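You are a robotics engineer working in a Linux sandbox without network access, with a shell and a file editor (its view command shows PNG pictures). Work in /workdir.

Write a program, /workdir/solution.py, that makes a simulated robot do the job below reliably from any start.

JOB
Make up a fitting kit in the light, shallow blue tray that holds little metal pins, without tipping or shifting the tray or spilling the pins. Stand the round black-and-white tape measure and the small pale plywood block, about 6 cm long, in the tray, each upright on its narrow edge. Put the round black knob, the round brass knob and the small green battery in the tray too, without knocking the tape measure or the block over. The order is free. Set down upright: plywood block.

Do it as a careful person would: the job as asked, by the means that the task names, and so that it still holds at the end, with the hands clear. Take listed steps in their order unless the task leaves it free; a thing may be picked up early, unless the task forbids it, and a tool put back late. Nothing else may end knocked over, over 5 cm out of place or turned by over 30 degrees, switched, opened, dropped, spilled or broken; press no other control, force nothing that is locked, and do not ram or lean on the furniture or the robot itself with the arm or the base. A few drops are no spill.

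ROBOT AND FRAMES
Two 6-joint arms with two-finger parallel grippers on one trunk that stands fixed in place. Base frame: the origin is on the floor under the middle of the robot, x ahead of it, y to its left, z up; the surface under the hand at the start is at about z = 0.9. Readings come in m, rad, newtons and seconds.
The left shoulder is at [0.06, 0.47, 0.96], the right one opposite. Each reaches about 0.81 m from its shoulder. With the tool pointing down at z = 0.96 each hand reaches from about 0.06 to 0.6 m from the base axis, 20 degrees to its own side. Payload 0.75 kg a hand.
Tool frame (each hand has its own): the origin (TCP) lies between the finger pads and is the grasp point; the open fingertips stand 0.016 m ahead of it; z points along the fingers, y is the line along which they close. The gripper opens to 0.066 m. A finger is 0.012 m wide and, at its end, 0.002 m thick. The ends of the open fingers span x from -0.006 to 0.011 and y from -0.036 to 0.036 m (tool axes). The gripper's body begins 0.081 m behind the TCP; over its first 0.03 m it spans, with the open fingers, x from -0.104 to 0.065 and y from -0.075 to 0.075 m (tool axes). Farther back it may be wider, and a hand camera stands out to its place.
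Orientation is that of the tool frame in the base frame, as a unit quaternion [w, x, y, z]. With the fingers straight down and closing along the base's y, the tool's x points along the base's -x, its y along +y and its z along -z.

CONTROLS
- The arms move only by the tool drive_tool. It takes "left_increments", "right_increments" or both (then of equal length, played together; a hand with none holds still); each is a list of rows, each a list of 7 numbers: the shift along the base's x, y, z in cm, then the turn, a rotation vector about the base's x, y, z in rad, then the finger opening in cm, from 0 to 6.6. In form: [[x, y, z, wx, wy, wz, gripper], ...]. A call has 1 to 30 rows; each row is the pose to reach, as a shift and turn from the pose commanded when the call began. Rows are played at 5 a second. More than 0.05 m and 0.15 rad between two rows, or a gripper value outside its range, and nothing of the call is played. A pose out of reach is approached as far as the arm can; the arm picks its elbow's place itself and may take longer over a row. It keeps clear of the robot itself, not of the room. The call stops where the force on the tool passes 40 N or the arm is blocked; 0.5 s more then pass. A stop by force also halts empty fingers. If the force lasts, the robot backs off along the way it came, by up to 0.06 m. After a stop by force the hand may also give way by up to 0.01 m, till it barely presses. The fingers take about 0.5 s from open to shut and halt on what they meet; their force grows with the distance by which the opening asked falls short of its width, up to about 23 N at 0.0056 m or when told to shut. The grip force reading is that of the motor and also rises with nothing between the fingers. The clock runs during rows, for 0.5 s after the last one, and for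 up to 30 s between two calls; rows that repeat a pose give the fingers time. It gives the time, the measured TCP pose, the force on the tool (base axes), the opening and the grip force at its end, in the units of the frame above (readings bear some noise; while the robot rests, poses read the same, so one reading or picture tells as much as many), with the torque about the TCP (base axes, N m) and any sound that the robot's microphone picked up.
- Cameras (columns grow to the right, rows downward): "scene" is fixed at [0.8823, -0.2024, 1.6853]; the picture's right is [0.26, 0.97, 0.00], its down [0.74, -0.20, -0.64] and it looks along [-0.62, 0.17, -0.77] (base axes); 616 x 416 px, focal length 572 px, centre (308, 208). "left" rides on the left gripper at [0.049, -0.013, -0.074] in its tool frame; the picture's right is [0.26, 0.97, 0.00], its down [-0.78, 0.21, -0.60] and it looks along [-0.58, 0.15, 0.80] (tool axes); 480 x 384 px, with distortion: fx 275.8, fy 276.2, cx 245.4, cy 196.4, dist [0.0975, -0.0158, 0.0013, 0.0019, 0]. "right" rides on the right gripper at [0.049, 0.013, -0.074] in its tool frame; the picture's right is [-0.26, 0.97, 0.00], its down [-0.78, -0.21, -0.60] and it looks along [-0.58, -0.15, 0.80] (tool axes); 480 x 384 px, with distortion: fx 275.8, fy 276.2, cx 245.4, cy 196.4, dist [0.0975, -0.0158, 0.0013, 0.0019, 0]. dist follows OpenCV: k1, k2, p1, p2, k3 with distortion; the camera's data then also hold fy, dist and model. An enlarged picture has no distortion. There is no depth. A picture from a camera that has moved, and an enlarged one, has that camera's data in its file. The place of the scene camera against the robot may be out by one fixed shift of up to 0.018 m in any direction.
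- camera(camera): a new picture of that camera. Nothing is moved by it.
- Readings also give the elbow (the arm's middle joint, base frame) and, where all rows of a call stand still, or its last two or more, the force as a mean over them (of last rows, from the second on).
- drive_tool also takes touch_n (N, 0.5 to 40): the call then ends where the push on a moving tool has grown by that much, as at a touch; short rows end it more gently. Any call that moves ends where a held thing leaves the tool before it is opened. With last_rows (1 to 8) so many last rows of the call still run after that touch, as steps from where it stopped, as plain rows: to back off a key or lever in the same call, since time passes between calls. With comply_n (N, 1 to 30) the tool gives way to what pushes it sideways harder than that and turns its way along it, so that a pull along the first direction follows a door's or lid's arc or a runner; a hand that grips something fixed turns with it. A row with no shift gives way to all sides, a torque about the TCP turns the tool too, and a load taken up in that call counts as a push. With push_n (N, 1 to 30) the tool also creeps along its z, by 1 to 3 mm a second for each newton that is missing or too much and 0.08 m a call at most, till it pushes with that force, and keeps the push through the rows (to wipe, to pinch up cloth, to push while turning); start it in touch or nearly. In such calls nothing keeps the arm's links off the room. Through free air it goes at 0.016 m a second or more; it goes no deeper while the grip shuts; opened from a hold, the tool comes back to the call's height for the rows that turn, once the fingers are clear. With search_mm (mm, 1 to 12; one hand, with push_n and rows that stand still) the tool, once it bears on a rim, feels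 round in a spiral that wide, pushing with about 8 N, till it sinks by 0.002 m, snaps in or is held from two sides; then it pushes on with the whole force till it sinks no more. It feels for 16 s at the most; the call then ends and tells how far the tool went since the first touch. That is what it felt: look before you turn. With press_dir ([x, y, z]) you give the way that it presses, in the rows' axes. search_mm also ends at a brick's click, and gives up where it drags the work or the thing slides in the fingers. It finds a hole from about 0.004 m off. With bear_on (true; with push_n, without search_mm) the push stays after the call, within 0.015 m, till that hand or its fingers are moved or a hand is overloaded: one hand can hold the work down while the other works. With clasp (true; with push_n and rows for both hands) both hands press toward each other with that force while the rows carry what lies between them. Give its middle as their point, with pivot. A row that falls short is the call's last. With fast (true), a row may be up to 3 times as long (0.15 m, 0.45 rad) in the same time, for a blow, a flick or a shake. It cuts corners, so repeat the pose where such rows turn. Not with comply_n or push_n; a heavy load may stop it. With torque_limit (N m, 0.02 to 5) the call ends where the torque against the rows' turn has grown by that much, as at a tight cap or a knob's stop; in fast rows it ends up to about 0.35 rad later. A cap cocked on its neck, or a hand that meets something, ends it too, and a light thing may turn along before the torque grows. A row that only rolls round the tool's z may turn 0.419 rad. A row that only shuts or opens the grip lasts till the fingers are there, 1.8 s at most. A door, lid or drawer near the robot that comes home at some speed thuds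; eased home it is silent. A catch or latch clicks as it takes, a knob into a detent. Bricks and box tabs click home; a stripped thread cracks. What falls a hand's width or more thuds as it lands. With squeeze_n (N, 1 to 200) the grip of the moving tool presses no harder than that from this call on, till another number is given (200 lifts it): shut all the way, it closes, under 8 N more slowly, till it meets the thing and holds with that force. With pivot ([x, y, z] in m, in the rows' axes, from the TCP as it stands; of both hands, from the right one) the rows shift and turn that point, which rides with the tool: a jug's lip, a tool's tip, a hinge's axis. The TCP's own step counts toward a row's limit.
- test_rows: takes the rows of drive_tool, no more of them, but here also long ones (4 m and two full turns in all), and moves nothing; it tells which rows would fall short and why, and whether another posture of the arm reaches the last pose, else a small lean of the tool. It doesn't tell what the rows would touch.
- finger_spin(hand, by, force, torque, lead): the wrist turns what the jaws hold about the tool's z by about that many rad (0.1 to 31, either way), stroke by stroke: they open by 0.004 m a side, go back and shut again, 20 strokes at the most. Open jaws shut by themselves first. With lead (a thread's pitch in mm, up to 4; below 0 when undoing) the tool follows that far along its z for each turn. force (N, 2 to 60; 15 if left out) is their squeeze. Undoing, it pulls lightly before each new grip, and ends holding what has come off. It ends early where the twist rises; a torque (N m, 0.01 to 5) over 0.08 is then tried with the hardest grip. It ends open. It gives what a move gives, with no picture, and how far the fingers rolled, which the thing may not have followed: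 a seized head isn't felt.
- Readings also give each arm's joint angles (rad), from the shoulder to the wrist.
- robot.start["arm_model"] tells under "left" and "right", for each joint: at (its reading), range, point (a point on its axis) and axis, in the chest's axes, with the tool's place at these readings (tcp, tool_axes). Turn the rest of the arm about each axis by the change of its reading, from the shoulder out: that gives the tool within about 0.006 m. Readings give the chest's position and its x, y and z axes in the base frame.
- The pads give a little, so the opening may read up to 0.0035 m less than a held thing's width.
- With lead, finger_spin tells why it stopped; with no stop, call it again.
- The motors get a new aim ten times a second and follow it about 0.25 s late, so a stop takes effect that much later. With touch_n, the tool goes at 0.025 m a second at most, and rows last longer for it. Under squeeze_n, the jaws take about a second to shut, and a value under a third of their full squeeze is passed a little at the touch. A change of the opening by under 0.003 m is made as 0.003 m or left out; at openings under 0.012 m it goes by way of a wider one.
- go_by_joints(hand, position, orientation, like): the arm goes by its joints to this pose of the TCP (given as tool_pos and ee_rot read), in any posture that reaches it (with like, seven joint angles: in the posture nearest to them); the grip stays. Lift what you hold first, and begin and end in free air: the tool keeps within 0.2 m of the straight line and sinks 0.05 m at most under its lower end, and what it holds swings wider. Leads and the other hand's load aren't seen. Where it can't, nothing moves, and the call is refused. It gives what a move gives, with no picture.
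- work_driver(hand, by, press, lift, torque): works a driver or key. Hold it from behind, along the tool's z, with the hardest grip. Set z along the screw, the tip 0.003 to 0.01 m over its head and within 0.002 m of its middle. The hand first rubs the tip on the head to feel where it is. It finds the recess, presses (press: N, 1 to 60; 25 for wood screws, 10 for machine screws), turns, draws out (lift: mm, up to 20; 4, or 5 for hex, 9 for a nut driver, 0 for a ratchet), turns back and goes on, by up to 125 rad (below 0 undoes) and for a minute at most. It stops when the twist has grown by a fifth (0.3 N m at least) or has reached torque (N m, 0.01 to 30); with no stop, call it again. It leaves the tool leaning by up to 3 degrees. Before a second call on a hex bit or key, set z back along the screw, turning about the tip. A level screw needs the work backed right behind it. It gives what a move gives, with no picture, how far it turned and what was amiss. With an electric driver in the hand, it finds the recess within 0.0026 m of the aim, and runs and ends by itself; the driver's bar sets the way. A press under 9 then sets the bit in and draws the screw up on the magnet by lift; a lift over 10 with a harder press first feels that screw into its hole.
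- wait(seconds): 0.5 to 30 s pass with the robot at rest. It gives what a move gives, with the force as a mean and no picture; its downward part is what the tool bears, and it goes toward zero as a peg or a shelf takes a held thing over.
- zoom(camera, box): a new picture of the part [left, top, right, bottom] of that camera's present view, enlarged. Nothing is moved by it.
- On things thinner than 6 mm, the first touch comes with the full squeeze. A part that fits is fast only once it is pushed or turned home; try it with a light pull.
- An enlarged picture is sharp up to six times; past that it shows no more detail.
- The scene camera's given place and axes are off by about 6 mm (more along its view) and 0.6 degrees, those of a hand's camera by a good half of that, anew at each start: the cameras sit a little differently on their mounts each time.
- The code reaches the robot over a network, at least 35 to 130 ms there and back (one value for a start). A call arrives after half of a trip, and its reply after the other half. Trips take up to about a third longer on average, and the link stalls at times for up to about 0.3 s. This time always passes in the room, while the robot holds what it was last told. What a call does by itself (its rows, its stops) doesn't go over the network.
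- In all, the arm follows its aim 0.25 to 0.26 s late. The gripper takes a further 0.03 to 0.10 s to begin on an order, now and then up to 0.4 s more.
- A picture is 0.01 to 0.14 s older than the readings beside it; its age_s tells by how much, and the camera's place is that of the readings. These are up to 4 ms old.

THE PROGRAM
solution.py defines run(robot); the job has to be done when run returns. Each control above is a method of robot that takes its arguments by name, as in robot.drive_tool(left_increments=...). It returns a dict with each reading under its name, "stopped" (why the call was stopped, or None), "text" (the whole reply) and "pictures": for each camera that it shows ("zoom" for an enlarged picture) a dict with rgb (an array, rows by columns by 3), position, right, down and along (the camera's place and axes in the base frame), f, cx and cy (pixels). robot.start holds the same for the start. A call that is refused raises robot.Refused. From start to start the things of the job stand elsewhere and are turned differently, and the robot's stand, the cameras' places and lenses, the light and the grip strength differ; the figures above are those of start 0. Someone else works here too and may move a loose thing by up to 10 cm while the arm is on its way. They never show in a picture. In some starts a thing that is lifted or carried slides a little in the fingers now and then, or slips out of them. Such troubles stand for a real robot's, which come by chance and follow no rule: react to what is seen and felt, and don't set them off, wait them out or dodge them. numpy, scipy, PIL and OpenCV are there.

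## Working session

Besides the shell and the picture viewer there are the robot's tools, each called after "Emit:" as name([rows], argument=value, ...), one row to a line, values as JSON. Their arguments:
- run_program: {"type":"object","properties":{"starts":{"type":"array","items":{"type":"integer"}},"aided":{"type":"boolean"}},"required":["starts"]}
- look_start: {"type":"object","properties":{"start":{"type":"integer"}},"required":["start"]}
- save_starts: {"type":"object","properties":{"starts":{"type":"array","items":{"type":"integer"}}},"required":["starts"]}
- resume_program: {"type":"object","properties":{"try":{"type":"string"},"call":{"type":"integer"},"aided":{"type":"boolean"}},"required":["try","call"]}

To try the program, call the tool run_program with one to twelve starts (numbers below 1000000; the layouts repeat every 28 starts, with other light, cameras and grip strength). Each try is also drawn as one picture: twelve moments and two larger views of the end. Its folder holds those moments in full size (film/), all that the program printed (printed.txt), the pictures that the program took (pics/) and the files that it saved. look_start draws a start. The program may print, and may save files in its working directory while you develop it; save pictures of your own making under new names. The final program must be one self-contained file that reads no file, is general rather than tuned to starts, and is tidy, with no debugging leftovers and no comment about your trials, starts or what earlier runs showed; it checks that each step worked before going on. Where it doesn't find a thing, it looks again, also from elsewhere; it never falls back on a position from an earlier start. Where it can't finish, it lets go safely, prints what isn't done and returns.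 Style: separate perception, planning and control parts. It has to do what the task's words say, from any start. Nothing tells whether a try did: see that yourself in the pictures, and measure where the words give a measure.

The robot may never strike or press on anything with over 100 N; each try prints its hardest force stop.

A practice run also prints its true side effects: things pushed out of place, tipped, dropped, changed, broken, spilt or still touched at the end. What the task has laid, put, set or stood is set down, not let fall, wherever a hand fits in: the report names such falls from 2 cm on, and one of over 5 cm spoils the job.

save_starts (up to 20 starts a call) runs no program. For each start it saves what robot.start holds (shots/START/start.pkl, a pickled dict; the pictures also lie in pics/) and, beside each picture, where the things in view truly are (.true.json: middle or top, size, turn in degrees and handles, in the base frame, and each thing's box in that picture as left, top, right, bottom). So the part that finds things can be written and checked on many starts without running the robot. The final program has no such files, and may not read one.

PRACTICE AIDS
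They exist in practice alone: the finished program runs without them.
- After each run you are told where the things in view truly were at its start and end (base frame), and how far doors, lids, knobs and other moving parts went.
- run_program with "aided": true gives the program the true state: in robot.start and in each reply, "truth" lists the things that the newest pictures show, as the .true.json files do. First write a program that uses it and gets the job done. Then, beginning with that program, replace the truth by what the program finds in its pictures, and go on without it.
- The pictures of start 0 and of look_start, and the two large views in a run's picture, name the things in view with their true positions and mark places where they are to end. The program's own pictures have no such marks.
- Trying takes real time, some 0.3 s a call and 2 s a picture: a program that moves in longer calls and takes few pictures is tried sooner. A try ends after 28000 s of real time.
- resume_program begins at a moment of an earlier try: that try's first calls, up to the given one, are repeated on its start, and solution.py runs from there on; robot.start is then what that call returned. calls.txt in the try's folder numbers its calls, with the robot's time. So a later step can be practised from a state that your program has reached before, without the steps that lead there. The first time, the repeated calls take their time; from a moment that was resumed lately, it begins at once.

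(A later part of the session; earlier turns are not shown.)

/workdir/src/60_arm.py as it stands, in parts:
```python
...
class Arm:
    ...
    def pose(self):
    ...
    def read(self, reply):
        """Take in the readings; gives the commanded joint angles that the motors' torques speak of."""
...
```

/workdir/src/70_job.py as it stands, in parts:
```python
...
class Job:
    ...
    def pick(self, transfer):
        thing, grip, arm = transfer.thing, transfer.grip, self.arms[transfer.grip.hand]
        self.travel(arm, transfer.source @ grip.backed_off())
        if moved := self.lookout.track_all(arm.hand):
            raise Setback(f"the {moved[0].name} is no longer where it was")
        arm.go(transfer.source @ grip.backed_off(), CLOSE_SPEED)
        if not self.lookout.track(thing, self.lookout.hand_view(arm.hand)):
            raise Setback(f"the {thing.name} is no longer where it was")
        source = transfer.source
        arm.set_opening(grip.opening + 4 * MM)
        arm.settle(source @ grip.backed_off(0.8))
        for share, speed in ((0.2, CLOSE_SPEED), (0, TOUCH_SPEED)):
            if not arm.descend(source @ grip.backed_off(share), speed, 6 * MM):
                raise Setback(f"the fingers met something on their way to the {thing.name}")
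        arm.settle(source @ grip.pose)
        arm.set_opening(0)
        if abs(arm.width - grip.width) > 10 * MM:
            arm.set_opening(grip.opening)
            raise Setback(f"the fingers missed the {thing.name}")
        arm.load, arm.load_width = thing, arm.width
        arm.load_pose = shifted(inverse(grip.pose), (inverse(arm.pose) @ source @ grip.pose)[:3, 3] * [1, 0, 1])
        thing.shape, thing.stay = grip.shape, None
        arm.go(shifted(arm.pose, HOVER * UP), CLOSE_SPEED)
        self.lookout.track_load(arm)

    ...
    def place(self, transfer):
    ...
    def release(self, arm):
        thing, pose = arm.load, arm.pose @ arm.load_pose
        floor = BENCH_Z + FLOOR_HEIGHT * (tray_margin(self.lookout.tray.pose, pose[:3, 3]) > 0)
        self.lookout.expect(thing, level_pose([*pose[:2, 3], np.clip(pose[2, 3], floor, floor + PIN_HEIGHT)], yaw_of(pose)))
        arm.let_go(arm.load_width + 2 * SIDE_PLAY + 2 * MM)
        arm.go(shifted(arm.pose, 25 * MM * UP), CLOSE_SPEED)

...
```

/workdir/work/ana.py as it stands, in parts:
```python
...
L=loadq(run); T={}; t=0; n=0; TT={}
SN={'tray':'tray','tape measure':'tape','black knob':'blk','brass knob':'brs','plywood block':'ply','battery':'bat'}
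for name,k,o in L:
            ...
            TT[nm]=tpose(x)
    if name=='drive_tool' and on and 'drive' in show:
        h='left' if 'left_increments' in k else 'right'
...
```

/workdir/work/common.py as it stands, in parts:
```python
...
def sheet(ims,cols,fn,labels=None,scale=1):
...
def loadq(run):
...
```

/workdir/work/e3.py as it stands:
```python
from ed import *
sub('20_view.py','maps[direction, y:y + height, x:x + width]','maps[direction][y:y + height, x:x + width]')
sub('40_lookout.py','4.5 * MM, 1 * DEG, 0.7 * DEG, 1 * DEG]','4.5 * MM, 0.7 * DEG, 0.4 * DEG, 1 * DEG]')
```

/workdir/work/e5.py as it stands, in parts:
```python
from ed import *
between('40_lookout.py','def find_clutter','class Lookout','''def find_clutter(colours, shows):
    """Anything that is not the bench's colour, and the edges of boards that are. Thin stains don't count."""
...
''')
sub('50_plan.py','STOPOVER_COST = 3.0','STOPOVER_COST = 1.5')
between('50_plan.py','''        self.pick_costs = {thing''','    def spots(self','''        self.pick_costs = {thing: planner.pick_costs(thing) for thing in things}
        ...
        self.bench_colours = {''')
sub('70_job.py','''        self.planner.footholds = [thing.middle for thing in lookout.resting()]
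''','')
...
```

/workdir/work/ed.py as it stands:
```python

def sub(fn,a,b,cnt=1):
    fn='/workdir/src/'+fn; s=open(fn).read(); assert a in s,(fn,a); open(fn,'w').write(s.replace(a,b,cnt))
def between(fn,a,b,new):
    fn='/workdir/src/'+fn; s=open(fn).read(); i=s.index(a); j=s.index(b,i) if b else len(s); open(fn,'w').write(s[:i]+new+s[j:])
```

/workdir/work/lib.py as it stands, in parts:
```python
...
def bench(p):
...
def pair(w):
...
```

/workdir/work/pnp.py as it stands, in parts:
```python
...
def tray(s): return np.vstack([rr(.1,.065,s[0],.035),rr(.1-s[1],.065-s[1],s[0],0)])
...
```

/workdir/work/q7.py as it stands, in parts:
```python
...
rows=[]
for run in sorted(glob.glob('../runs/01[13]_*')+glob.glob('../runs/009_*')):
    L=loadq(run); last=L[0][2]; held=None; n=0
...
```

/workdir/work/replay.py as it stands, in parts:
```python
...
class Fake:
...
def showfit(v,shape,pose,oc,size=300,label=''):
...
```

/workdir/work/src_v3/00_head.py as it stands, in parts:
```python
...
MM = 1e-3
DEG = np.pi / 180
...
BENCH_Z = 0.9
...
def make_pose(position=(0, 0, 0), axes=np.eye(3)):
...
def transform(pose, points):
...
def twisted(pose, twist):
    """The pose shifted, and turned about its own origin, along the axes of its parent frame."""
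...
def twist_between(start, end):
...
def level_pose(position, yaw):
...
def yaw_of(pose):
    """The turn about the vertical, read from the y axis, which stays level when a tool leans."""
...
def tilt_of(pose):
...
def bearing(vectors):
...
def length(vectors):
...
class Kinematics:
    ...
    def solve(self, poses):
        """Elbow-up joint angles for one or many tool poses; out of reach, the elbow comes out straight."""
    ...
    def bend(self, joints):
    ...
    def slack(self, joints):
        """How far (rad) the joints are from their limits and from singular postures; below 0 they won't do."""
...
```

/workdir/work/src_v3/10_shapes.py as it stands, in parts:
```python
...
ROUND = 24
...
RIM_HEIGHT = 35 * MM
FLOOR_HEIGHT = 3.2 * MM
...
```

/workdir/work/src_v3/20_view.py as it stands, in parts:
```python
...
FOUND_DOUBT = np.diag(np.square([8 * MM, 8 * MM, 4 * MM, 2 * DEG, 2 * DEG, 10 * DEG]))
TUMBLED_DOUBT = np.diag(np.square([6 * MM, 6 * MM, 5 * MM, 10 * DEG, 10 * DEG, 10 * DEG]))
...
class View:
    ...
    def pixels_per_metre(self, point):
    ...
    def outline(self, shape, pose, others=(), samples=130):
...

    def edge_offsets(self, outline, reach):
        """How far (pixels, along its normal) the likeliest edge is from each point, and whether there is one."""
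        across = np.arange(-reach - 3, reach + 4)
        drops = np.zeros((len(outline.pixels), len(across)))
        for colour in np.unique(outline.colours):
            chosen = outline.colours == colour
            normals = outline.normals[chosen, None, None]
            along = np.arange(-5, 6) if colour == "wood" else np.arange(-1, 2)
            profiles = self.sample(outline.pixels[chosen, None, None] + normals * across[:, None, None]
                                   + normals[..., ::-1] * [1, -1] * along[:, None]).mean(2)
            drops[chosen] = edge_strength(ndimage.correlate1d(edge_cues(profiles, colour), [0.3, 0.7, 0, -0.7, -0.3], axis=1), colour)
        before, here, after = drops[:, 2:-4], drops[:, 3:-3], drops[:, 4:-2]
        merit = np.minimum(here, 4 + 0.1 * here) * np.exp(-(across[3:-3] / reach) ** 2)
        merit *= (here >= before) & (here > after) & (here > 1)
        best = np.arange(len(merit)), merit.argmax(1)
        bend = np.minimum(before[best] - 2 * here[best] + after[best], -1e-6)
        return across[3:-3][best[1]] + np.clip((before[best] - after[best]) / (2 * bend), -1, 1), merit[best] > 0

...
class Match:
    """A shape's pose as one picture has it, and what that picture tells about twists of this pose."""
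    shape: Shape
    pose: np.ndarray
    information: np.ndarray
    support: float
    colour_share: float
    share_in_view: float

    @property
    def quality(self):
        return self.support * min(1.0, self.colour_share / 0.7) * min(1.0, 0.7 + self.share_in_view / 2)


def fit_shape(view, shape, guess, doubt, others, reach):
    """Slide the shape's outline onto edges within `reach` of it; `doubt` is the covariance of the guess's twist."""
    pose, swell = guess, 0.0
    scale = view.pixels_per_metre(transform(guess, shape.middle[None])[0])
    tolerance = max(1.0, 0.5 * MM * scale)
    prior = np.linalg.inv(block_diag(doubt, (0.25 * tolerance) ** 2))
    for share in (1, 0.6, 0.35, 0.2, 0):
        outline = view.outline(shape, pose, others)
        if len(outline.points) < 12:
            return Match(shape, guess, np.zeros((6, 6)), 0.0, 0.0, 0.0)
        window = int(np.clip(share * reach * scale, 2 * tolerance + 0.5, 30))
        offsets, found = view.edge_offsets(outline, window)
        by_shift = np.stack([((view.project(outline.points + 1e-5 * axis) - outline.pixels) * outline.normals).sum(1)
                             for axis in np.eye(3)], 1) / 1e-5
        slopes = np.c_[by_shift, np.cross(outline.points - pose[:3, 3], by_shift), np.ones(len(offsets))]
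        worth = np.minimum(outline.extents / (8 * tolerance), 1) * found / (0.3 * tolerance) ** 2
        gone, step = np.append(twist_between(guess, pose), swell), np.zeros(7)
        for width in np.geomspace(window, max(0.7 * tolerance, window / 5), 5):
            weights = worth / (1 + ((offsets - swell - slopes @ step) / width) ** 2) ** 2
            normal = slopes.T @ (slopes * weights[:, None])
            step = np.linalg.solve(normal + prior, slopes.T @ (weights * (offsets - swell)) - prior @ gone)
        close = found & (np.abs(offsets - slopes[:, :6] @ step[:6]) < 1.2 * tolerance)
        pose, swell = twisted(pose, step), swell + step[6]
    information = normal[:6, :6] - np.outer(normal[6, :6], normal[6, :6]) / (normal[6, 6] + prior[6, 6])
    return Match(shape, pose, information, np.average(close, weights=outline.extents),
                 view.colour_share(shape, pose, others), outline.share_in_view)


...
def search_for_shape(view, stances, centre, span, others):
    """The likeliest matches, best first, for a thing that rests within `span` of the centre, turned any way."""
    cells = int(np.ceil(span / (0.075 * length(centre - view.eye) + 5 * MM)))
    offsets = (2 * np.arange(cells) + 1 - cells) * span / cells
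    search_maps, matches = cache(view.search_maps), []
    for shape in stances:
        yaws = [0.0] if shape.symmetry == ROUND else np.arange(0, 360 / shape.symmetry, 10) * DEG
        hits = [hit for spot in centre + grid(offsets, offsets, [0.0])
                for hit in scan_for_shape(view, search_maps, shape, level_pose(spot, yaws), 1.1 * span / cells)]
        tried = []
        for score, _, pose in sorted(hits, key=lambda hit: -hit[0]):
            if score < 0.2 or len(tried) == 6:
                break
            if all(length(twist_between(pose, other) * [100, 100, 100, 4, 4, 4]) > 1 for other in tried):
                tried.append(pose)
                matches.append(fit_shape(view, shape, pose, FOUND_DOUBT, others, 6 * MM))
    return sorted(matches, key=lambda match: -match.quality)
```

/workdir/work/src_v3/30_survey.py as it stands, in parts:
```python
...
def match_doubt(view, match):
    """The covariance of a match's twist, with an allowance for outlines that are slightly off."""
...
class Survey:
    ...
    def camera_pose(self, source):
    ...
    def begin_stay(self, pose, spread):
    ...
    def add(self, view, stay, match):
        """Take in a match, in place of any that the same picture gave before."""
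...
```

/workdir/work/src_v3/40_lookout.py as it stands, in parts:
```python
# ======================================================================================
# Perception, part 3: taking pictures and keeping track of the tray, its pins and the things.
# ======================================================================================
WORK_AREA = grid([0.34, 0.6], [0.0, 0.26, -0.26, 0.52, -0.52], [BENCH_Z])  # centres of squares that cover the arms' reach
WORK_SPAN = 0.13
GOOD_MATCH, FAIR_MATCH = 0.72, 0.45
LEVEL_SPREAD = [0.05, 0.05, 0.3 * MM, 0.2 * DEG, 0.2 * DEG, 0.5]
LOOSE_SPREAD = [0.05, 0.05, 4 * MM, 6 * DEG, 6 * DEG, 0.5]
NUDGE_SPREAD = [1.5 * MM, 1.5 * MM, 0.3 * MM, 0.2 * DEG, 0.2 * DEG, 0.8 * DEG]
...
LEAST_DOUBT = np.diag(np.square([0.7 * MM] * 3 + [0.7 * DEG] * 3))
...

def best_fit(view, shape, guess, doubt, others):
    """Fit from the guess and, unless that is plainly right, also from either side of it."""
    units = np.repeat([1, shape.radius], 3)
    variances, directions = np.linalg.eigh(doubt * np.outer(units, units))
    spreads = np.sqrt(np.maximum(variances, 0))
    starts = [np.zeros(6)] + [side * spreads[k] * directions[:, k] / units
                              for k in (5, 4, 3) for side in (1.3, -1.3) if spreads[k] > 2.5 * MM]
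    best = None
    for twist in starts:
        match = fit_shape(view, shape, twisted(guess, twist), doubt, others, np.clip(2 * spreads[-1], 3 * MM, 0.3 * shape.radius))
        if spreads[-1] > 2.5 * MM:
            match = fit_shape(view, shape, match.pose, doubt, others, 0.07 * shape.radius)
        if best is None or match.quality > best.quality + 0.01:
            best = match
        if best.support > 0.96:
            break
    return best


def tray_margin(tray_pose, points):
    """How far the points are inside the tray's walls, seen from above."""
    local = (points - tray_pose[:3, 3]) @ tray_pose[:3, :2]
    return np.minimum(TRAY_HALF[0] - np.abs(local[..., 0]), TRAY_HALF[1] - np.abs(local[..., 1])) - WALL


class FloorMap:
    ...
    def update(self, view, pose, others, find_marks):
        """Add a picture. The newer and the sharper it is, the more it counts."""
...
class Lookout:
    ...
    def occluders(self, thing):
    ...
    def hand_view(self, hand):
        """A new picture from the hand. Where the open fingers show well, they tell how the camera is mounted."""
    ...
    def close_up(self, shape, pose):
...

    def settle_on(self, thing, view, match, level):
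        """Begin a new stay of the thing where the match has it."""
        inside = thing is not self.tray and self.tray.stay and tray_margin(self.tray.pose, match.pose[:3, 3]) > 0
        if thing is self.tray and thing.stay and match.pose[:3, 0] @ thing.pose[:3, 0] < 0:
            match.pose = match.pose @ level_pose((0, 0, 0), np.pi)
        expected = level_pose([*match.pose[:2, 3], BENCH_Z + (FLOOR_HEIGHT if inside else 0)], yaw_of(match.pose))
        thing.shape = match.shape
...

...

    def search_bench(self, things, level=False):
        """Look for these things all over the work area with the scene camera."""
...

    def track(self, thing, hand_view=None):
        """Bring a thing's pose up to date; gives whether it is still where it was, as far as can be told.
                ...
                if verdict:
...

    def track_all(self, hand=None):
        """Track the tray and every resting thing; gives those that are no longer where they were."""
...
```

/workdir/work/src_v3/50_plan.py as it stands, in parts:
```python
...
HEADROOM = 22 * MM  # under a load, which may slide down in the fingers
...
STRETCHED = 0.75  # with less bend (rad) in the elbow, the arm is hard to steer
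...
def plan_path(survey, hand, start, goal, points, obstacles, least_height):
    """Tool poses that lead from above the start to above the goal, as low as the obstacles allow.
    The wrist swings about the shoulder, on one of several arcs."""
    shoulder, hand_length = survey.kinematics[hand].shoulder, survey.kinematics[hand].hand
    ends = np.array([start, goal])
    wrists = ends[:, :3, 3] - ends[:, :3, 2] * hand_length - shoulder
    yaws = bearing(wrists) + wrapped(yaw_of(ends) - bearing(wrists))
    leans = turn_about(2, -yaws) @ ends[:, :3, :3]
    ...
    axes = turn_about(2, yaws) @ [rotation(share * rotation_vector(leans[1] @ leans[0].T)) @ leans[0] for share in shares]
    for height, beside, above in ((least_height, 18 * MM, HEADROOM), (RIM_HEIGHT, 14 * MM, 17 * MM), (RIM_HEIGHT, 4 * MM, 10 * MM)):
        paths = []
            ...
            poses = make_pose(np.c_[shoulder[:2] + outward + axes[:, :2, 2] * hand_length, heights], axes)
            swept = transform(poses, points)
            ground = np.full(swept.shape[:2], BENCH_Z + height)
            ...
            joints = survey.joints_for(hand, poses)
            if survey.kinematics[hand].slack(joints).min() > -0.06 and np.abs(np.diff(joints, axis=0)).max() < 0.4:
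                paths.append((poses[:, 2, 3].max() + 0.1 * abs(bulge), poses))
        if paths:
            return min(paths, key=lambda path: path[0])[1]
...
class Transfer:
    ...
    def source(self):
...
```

```bash
cd /workdir/work && cat > /tmp/e.py <<'EOF'
from ed import *
# paths
sub('50_plan.py','''    The wrist swings about the shoulder, on one of several arcs."""''','''    The tool goes straight if it can; else the wrist swings about the shoulder, on one of several arcs."""''')
sub('50_plan.py','''    shoulder, hand_length = survey.kinematics[hand].shoulder, survey.kinematics[hand].hand
    ends = np.array([start, goal])
    wrists = ends[:, :3, 3] - ends[:, :3, 2] * hand_length - shoulder
''','''    kinematics, ends = survey.kinematics[hand], np.array([start, goal])
    wrists = ends[:, :3, 3] - ends[:, :3, 2] * kinematics.hand - kinematics.shoulder
''')
between('50_plan.py','''    for height, beside, above in ((least_height''','''            swept = transform(poses, points)''','''    line = np.linspace(*ends[:, :2, 3], len(shares))
    arcs = [(radii + bulge * MM * np.sin(np.pi * shares))[:, None] * np.c_[np.cos(bearings), np.sin(bearings)]
            + kinematics.shoulder[:2] + axes[:, :2, 2] * kinematics.hand for bulge in (0, -30, 30, -60, 60, -100, 100, -150)]
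    for height, beside, above in ((least_height, 18 * MM, HEADROOM), (RIM_HEIGHT, 14 * MM, 17 * MM), (RIM_HEIGHT, 4 * MM, 10 * MM)):
        paths = []
        for track in (line, *((line + arc) / 2 for arc in arcs[:5]), *arcs):
            poses = make_pose(np.c_[track, heights], axes)
''')
sub('50_plan.py','''            if survey.kinematics[hand].slack(joints).min() > -0.06 and np.abs(np.diff(joints, axis=0)).max() < 0.4:
                paths.append((poses[:, 2, 3].max() + 0.1 * abs(bulge), poses))
''','''            if kinematics.slack(joints).min() > -0.06 and np.abs(np.diff(joints, axis=0)).max() < 0.4:
                stretch = np.maximum(STRETCHED - kinematics.bend(joints), 0).mean()
                paths.append((poses[:, 2, 3].max() + 0.25 * length(track - line).max() + 0.2 * stretch, poses))
''')
# matches
sub('20_view.py','''    support: float
    colour_share: float
''','''    support: float  # the share of its outline that lies on edges
    least_support: float  # the same for the edges of the direction that fares worst
    colour_share: float
''')
sub('20_view.py','''np.zeros((6, 6)), 0.0, 0.0, 0.0)''','''np.zeros((6, 6)), 0.0, 0.0, 0.0, 0.0)''')
sub('20_view.py','''    return Match(shape, pose, information, np.average(close, weights=outline.extents),
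''','''    by_direction = outline.extents * np.cos(bearing(outline.normals) - np.arange(0, 180, 10)[:, None] * DEG) ** 2 + 1e-6
    return Match(shape, pose, information, np.average(close, weights=outline.extents), min(by_direction @ close / by_direction.sum(1)),
''')
sub('20_view.py','''    def edge_offsets(self''','''    def can_tell(self, shape, pose, others):
        """Whether enough of the shape would show at this pose, and large enough, to judge by."""
        return self.pixels_per_metre(pose[:3, 3]) * shape.radius > 19 and self.outline(shape, pose, others).share_in_view > 0.4

    def edge_offsets(self''')
# lookout
sub('40_lookout.py','GOOD_MATCH, FAIR_MATCH = 0.72, 0.45\n','GOOD_MATCH, FAIR_MATCH = 0.72, 0.45\nLEAST_CREDIT = 0.67\n')
between('40_lookout.py','''    def settle_on(''','''    def search_bench(''','''    def over_tray(self, thing, pose):
        return bool(thing is not self.tray and self.tray.stay and tray_margin(self.tray.pose, pose[:3, 3]) > 0)

    def credit(self, thing, match):
        """How far a match at a new place may be believed. Edges that run only one way are likely something else's,
        and a thing neither hangs in the air nor, outside the tray, leans."""
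        height = transform(match.pose, match.shape.corners)[:, 2].min() - BENCH_Z
        oddness = max(tilt_of(match.pose) / ((12 if self.over_tray(thing, match.pose) else 4.5) * DEG), abs(height) / (28 * MM))
        return match.quality - (match.support - match.least_support) / 2 - np.interp(oddness, [1, 2.5], [0, 0.25])

    def settle_on(self, thing, fits, level=False):
        """Begin a new stay of the thing where these (view, match) have it."""
        for _, match in fits:
            if thing is self.tray and thing.stay and match.pose[:3, 0] @ thing.pose[:3, 0] < 0:
                match.pose = match.pose @ level_pose((0, 0, 0), np.pi)
        thing.shape, pose = fits[0][1].shape, fits[0][1].pose
        expected = level_pose([*pose[:2, 3], BENCH_Z + FLOOR_HEIGHT * self.over_tray(thing, pose)], yaw_of(pose))
        thing.stay = self.survey.begin_stay(expected, LEVEL_SPREAD if level or thing is self.tray else LOOSE_SPREAD)
        for view, match in fits:
            self.survey.add(view, thing.stay, match)

    def confirm(self, thing, view, may_have_moved=True):
        """Whether the thing shows about where it should be; None if the picture can't tell.
        Outlines are hard to make out in the tray, and black ones against anything dark."""
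        others = self.occluders(thing)
        if view is None:
            return None
        view.pose = self.survey.camera_pose(view.source)
        if not view.can_tell(thing.shape, thing.pose, others):
            return None
        doubt = self.survey.doubt(view.source, thing.stay) + LEAST_DOUBT
        match = best_fit(view, thing.shape, thing.pose, 3 * doubt, others)
        if match.quality < GOOD_MATCH:
            return None if match.quality > FAIR_MATCH and (thing.shape.colour == "black" or self.over_tray(thing, thing.pose)) else False
        misfit = twist_between(thing.pose, match.pose)
        if misfit @ np.linalg.solve(doubt + match_doubt(view, match), misfit) < 30:
            self.survey.add(view, thing.stay, match)
        elif self.credit(thing, match) < LEAST_CREDIT:
            return False
        elif may_have_moved:
            self.settle_on(thing, [(view, match)])
        else:
            return None
        return True

    def examine(self, thing, find, hand_views, doubt):
        """Fit a find anew, in a close-up and in those hand views that can tell. Gives its worth and the (view, match).
        Much on a bench looks like wood from one side, so for wood every view has to agree."""
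        others, views = self.occluders(thing), [self.close_up(find.shape, find.pose), *hand_views]
        fits = [(view, best_fit(view, find.shape, find.pose, doubt, others))
                for view in views if view and view.can_tell(find.shape, find.pose, others)]
        good = [(view, match) for view, match in fits if self.credit(thing, match) > LEAST_CREDIT and match.share_in_view > 0.45]
        if not good or (find.shape.colour == "wood" and len(good) < len(fits)):
            return 0.0, []
        discord = length((good[0][1].pose - good[-1][1].pose)[:3] @ [*find.shape.middle, 1])
        return np.mean([self.credit(thing, match) for _, match in fits]) - np.interp(discord, [12 * MM, 30 * MM], [0, 0.5]), good

    def search(self, thing, places, span, level=False):
        """Look for the thing around the centre of each (view, centre); with `level`, only upright on the bench."""
        places = [(view, centre) for view, centre in places if view]
        for view, _ in places:
            view.pose = self.survey.camera_pose(view.source)
        others, stances = self.occluders(thing), thing.stances[:1] if level else thing.stances
        finds = [find for view, centre in places for find in search_for_shape(view, stances, centre, span, others)]
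        hand_views = [view for view, _ in places if view.source[0] != "scene"]
        best, examined = (FAIR_MATCH, []), []
        for find in sorted(finds, key=lambda find: -self.credit(thing, find)):
            if len(examined) == 6 or self.credit(thing, find) < 0.3 or best[0] > max(0.9, self.credit(thing, find)):
                break
            if not any(find.repeats(other) for other in examined):
                examined.append(find)
                best = max(best, self.examine(thing, find, hand_views, FOUND_DOUBT if level else TUMBLED_DOUBT), key=lambda pair: pair[0])
        if best[1]:
            self.settle_on(thing, best[1], level)
        return bool(best[1])

''')
sub('20_view.py','''min(1.0, 0.7 + self.share_in_view / 2)
''','''min(1.0, 0.7 + self.share_in_view / 2)

    def repeats(self, other):
        """Whether the other match has the same shape in nearly the same place."""
        apart = transform(self.pose @ self.shape.like_turns, self.shape.corners) - transform(other.pose, self.shape.corners)
        return self.shape is other.shape and length(apart).mean(1).min() < 5 * MM
''')
sub('20_view.py','''    return sorted(matches, key=lambda match: -match.quality)''','''    return matches''')
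sub('20_view.py','''The likeliest matches, best first, for''','''The likeliest matches for''')
between('40_lookout.py','''    def track(self''','''    def track_all(''','''    def track(self, thing, hand_view=None, closely=False):
        """Bring a thing's pose up to date; gives whether it is still where it was, as far as can be told.
        With a hand in the way, a small thing is not searched for, and is reported missing from a place only once.
        With `closely`, unless the hand's view bears it out, every stance is tried anew: from one side, some look alike."""
        shape, stay = thing.shape, thing.stay
        scene_view, centre = self.close_up(shape, stay.pose), np.append(stay.pose[:2, 3], BENCH_Z)
        verdicts = [self.confirm(thing, scene_view)]
        verdicts.append(self.confirm(thing, hand_view, may_have_moved=not verdicts[0]))
        if thing is self.tray:
            for view, verdict in zip((scene_view, hand_view), verdicts):
                if verdict:
                    self.pins.update(view, thing.pose, self.occluders(None), find_pins)
        if closely and not verdicts[1]:
            verdicts.append(self.search(thing, [(scene_view, centre), (hand_view, centre)], 20 * MM) or None)
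        if False in verdicts and True not in verdicts:
            stay.confirmed, stay.misses = False, stay.misses + 1
            if hand_view is None or thing is self.tray:
                self.search(thing, [(self.scene_view(centre, WORK_SPAN + shape.radius), centre), (hand_view, centre)], WORK_SPAN)
            if thing.stay is stay:
                return stay.misses > 1
        change = twist_between(stay.pose, thing.pose) * np.repeat([1, 0 if shape.symmetry == ROUND else shape.radius], 3)
        return thing.shape is shape and length(change) < 5 * MM

''')
sub('70_job.py','self.lookout.track(thing, self.lookout.hand_view(arm.hand)):','self.lookout.track(thing, self.lookout.hand_view(arm.hand), closely=True):')
sub('70_job.py','''FLOOR_HEIGHT * (tray_margin(self.lookout.tray.pose, pose[:3, 3]) > 0)''','''FLOOR_HEIGHT * self.lookout.over_tray(thing, pose)''')
EOF
PYTHONPATH=. python /tmp/e.py && cd .. && ./build.sh
```

```text
1949 solution.py
```

```bash
cd /workdir/work && python ana.py ../runs/011_start50 0 90 search | head; python ana.py ../runs/009_start16 0 90 search | head; cat > s2.py <<'EOF'
from s1 import *
ims=[]
for run,nm in (('011_start50','plywood block'),('009_start16','tray'),('009_start17','tape measure'),('011_start55','tape measure'),('011_start53','tape measure'),('007_start8','tape measure')):
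    L=loadq('../runs/'+run); r=Fake(dec(L[0][2])); job=Job(r); lk=job.lookout; C=[x for x in L if x[0]!='note']; cnt=[]
    i=[x[0] for x in C].index('zoom'); j=i+[x[0] for x in C[i:]].index('drive_tool')
    for a in job.arms.values(): a.read(C[i-1][2])
    r.zoom=zoomer(C[i:j],cnt); ex=lk.examine
    def examine(th,f,hv,db):
        o=ex(th,f,hv,db)
        if th.name==nm:
            v=lk.close_up(f.shape,f.pose); oc=lk.occluders(th); m=best_fit(v,f.shape,f.pose,db,oc)
            if nm!='tape measure' or o[0]: ims.append(showfit(v,f.shape,m.pose,oc,300,f'{run[9:]} w{lk.credit(th,f):.2f} c{lk.credit(th,m):.2f} q{m.quality:.2f} v{m.share_in_view:.2f} t{tilt_of(m.pose)/DEG:.1f} z{m.pose[2,3]*1e3-900:.0f}'))
        return o
    lk.examine=examine
    lk.search_bench([lk.tray,*lk.things[:2]],level=True)
sheet(ims[:24],6,'p.png')
EOF
python s2.py
```

```text
#16 search tray True (0, array([540.4, -32.4, 900. ]))
#20 search tape measure True (0, array([ 479.7, -319.2,  900. ]))
#21 search plywood block True (0, array([492.9, 111.9, 900. ]))
#25 search battery True (0, array([397.2, 270.9, 900. ]))
#26 search brass knob True (0, array([ 361.1, -358.6,  900. ]))
#27 search black knob True (0, array([ 457.6, -197.7,  900. ]))
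#15 search tray True (0, array([530.9,  47.3, 900. ]))
#19 search tape measure True (0, array([ 590.9, -269.8,  900. ]))
#20 search plywood block True (0, array([554.3, 238.8, 900. ]))
#23 search battery True (0, array([577.9, 356.2, 900. ]))
#24 search brass knob True (0, array([ 423.1, -239.6,  900. ]))
#25 search black knob True (0, array([ 526.9, -235. ,  900. ]))
```

View /workdir/work/p.png

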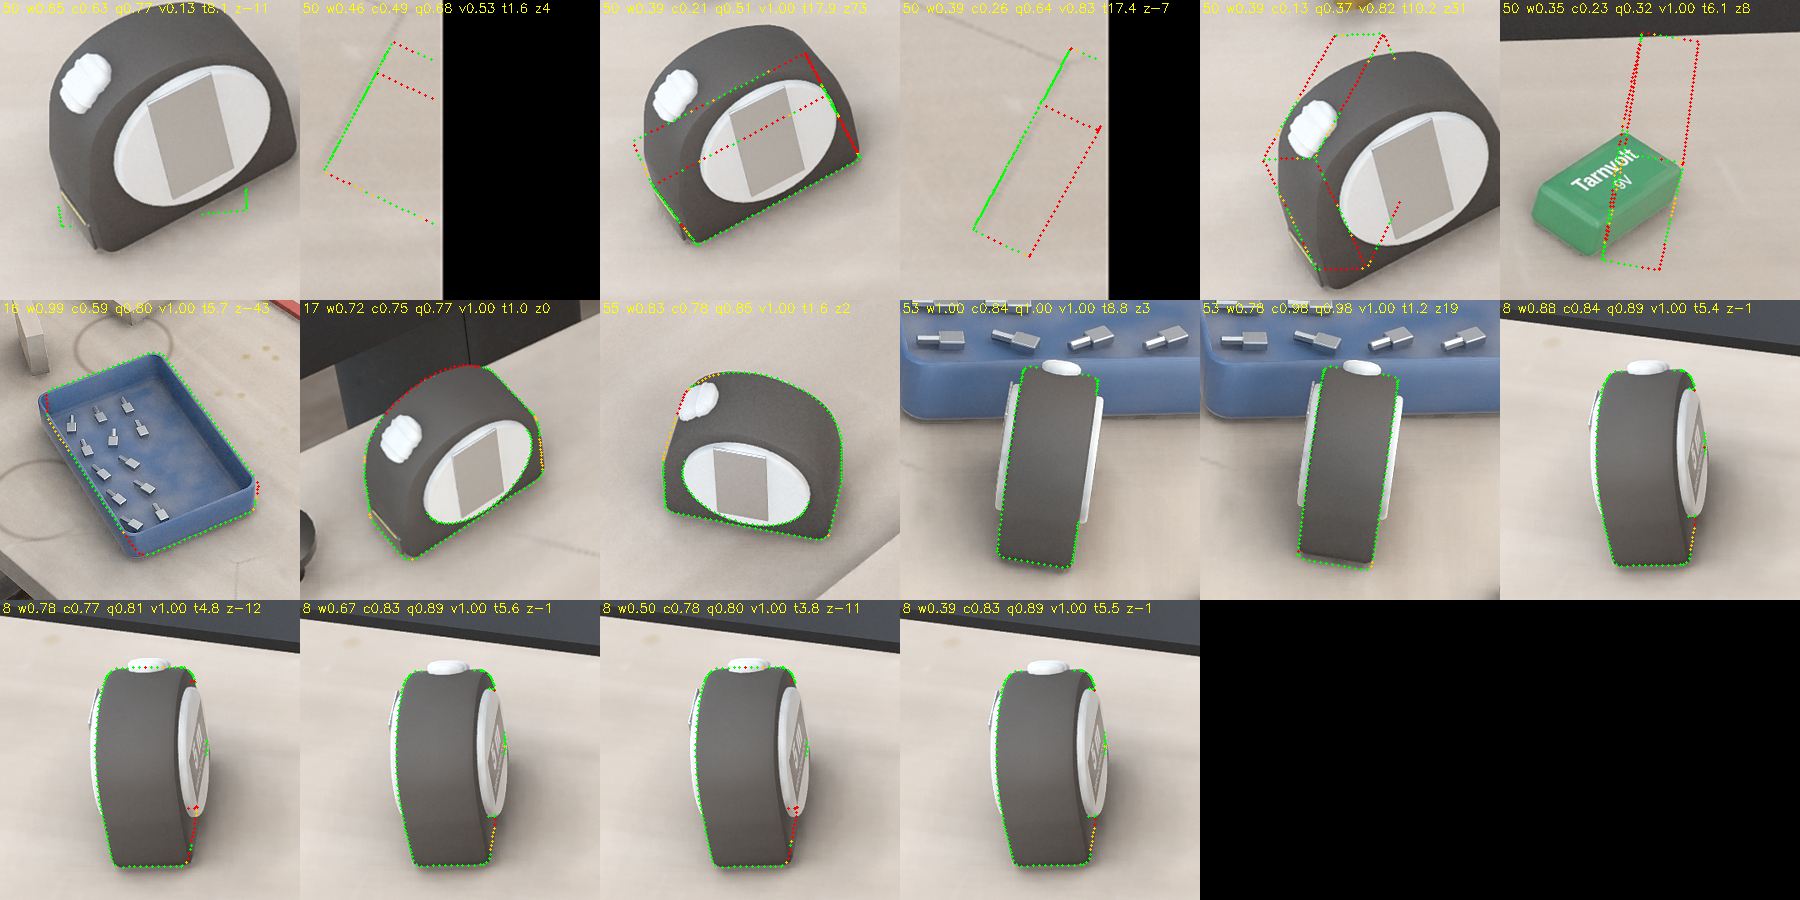

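```bash
cd /workdir/work && cat > /tmp/e.py <<'EOF'
from ed import *
between('40_lookout.py','''def best_fit(''','''def tray_margin(''','''def best_fit(view, shape, guess, doubt, others):
    """Fit close to the guess and, unless that is plainly right, also more widely and from either side of it."""
    units = np.repeat([1, shape.radius], 3)
    variances, directions = np.linalg.eigh(doubt * np.outer(units, units))
    spreads = np.sqrt(np.maximum(variances, 0))
    best = fit_shape(view, shape, guess, doubt, others, np.clip(2 * spreads[-1], 3 * MM, 5 * MM))
    for k, side in ((5, 0), *((k, side) for k in (5, 4, 3) for side in (1.3, -1.3))):
        if best.least_support > 0.95 or spreads[k] < 2.5 * MM:
            break
        start = twisted(guess, side * spreads[k] * directions[:, k] / units)
        match = fit_shape(view, shape, start, doubt, others, min(2 * spreads[-1], 0.3 * shape.radius))
        match = fit_shape(view, shape, match.pose, doubt, others, 0.07 * shape.radius)
        if match.quality > best.quality + 0.01:
            best = match
    return best


''')
EOF
PYTHONPATH=. python /tmp/e.py; cat > s3.py <<'EOF'
from s1 import *
ims=[]
L=loadq('../runs/011_start50'); r=Fake(dec(L[0][2])); job=Job(r); lk=job.lookout; C=[x for x in L if x[0]!='note']; cnt=[]
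print([x[0][0] for x in C[:32]])
i=[x[0] for x in C].index('zoom'); j=i+[x[0] for x in C[i:]].index('drive_tool')
for a in job.arms.values(): a.read(C[i-1][2])
r.zoom=zoomer(C[i:j],cnt); th=lk.things[1]
lk.search_bench([lk.tray,lk.things[0]],level=True); print(lk.tray.pose[:3,3]*1e3,yaw_of(lk.tray.pose)/DEG)
for c in WORK_AREA:
    v=lk.scene_view(c,WORK_SPAN+.05)
    if v:
        for m in search_for_shape(v,th.stances[:1],c,WORK_SPAN,lk.occluders(th)):
            if length(m.pose[:2,3]-[.493,.112])<.03: print(c,m.pose[:3,3]*1e3,round(m.quality,2),round(lk.credit(th,m),2)); ims.append(showfit(v,m.shape,m.pose,lk.occluders(th)))
ims.append(dec(C[21][2])['pictures']['zoom']['rgb'][::2,::2])
sheet(ims,6,'p.png')
EOF
python s3.py; python ana.py ../runs/011_start50 0 120 search,track | cut -c1-200
```

```text
['s', 'd', 'd', 'd', 'z', 'z', 'z', 'z', 'z', 'z', 'z', 'z', 'z', 'z', 'z', 'z', 'z', 'z', 'z', 'z', 'z', 'z', 'z', 'z', 'z', 'z', 'z', 'z', 'd', 'c', 'z', 'd']
[540.3 -32.9 900. ] -7.348457840221404
#16 search tray True (0, array([540.4, -32.4, 900. ]))
#20 search tape measure True (0, array([ 479.7, -319.2,  900. ]))
#21 search plywood block True (0, array([492.9, 111.9, 900. ]))
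#25 search battery True (0, array([397.2, 270.9, 900. ]))
#26 search brass knob True (0, array([ 361.1, -358.6,  900. ]))
#27 search black knob True (0, array([ 457.6, -197.7,  900. ]))
#65 track None moved [] tray[1.1 1.  0.1] tape[ 0.6 -0.7  0. ] ply[ 2.2  1.5 -0. ] bat[ 3.2  1.9 -0. ] brs[-0.8 -0.6 -0. ] blk[ 1.1  0.4 -0. ]
#76 track right moved [] tray[0.9 1.5 0.2] tape[-0.  -0.1  0. ] ply[ 1.9  2.1 -0. ] bat[ 3.   2.6 -0. ] brs[-1.6  0.1 -0. ] blk[ 0.3  1.1 -0.2]
#98 track right moved [] tray[0.9 1.6 0.2] tape[ 0.1 -0.   0. ] ply[ 1.9  2.2 -0.1] bat[ 2.9  2.7 -0. ] brs[-1.4  0.2 -0. ]
```

View /workdir/work/p.png

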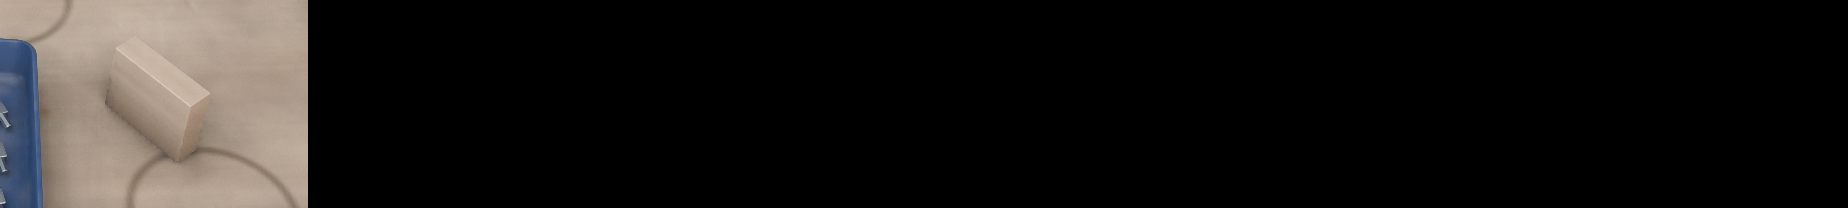

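```bash
cd /workdir; ls; wc -l src/*.py; ls work | head -100; ls runs | tail -20
```

```text
__pycache__
build.sh
pics
runs
shots
solution.py
src
start0
work
   194 src/00_head.py
   221 src/10_shapes.py
   282 src/20_view.py
   133 src/30_survey.py
   296 src/40_lookout.py
   407 src/50_plan.py
   166 src/60_arm.py
   200 src/70_job.py
  1899 total
a.png
ana.py
arm0.py
b.png
b.txt
c.png
carve.py
common.py
ctl.py
d1.py
d2.pkl
d2.py
d3.pkl
d3.py
d4.py
dev.py
ds
ds.py
e1.py
e2.py
e3.py
e4.py
e5.py
ed.py
err.pkl
err1.py
err2.py
err3.py
err4.py
err5.py
ex1.py
ex2.py
ex3.py
ex4.py
f1.py
f2.py
f3.py
final_v1.py
fingerfit.py
grips.py
kin.py
lag.pkl
lagfit.py
lib.py
loads.py
m0.png
m1.png
m2.png
mkds.py
mkviews.py
o1.txt
o2.txt
p.png
p1.png
pics.py
pinmap.pkl
pins.png
plantest.py
pm.py
pnp.py
pt2.py
q1.py
q2.py
q3.py
q4.py
q5.py
q6.pkl
q6.py
q7.py
rec.py
replay.py
s1.py
s2.py
s3.py
sag.py
shapefit.py
shapefit2.py
shapefit3.py
sheet.py
slides.py
src_v1
src_v2
src_v3
summ.py
t1.py
t2.py
t3.py
v1.py
v2.py
views.pkl
views2.pkl
world.py
011_start51
011_start52
011_start53
011_start54
011_start55
012_start117
012_start119
012_start120
012_start122
012_start123
012_start140
012_start141
012_start142
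012_start143
012_start144
012_start146
012_start152
013_start122
013_start123
013_start144
```

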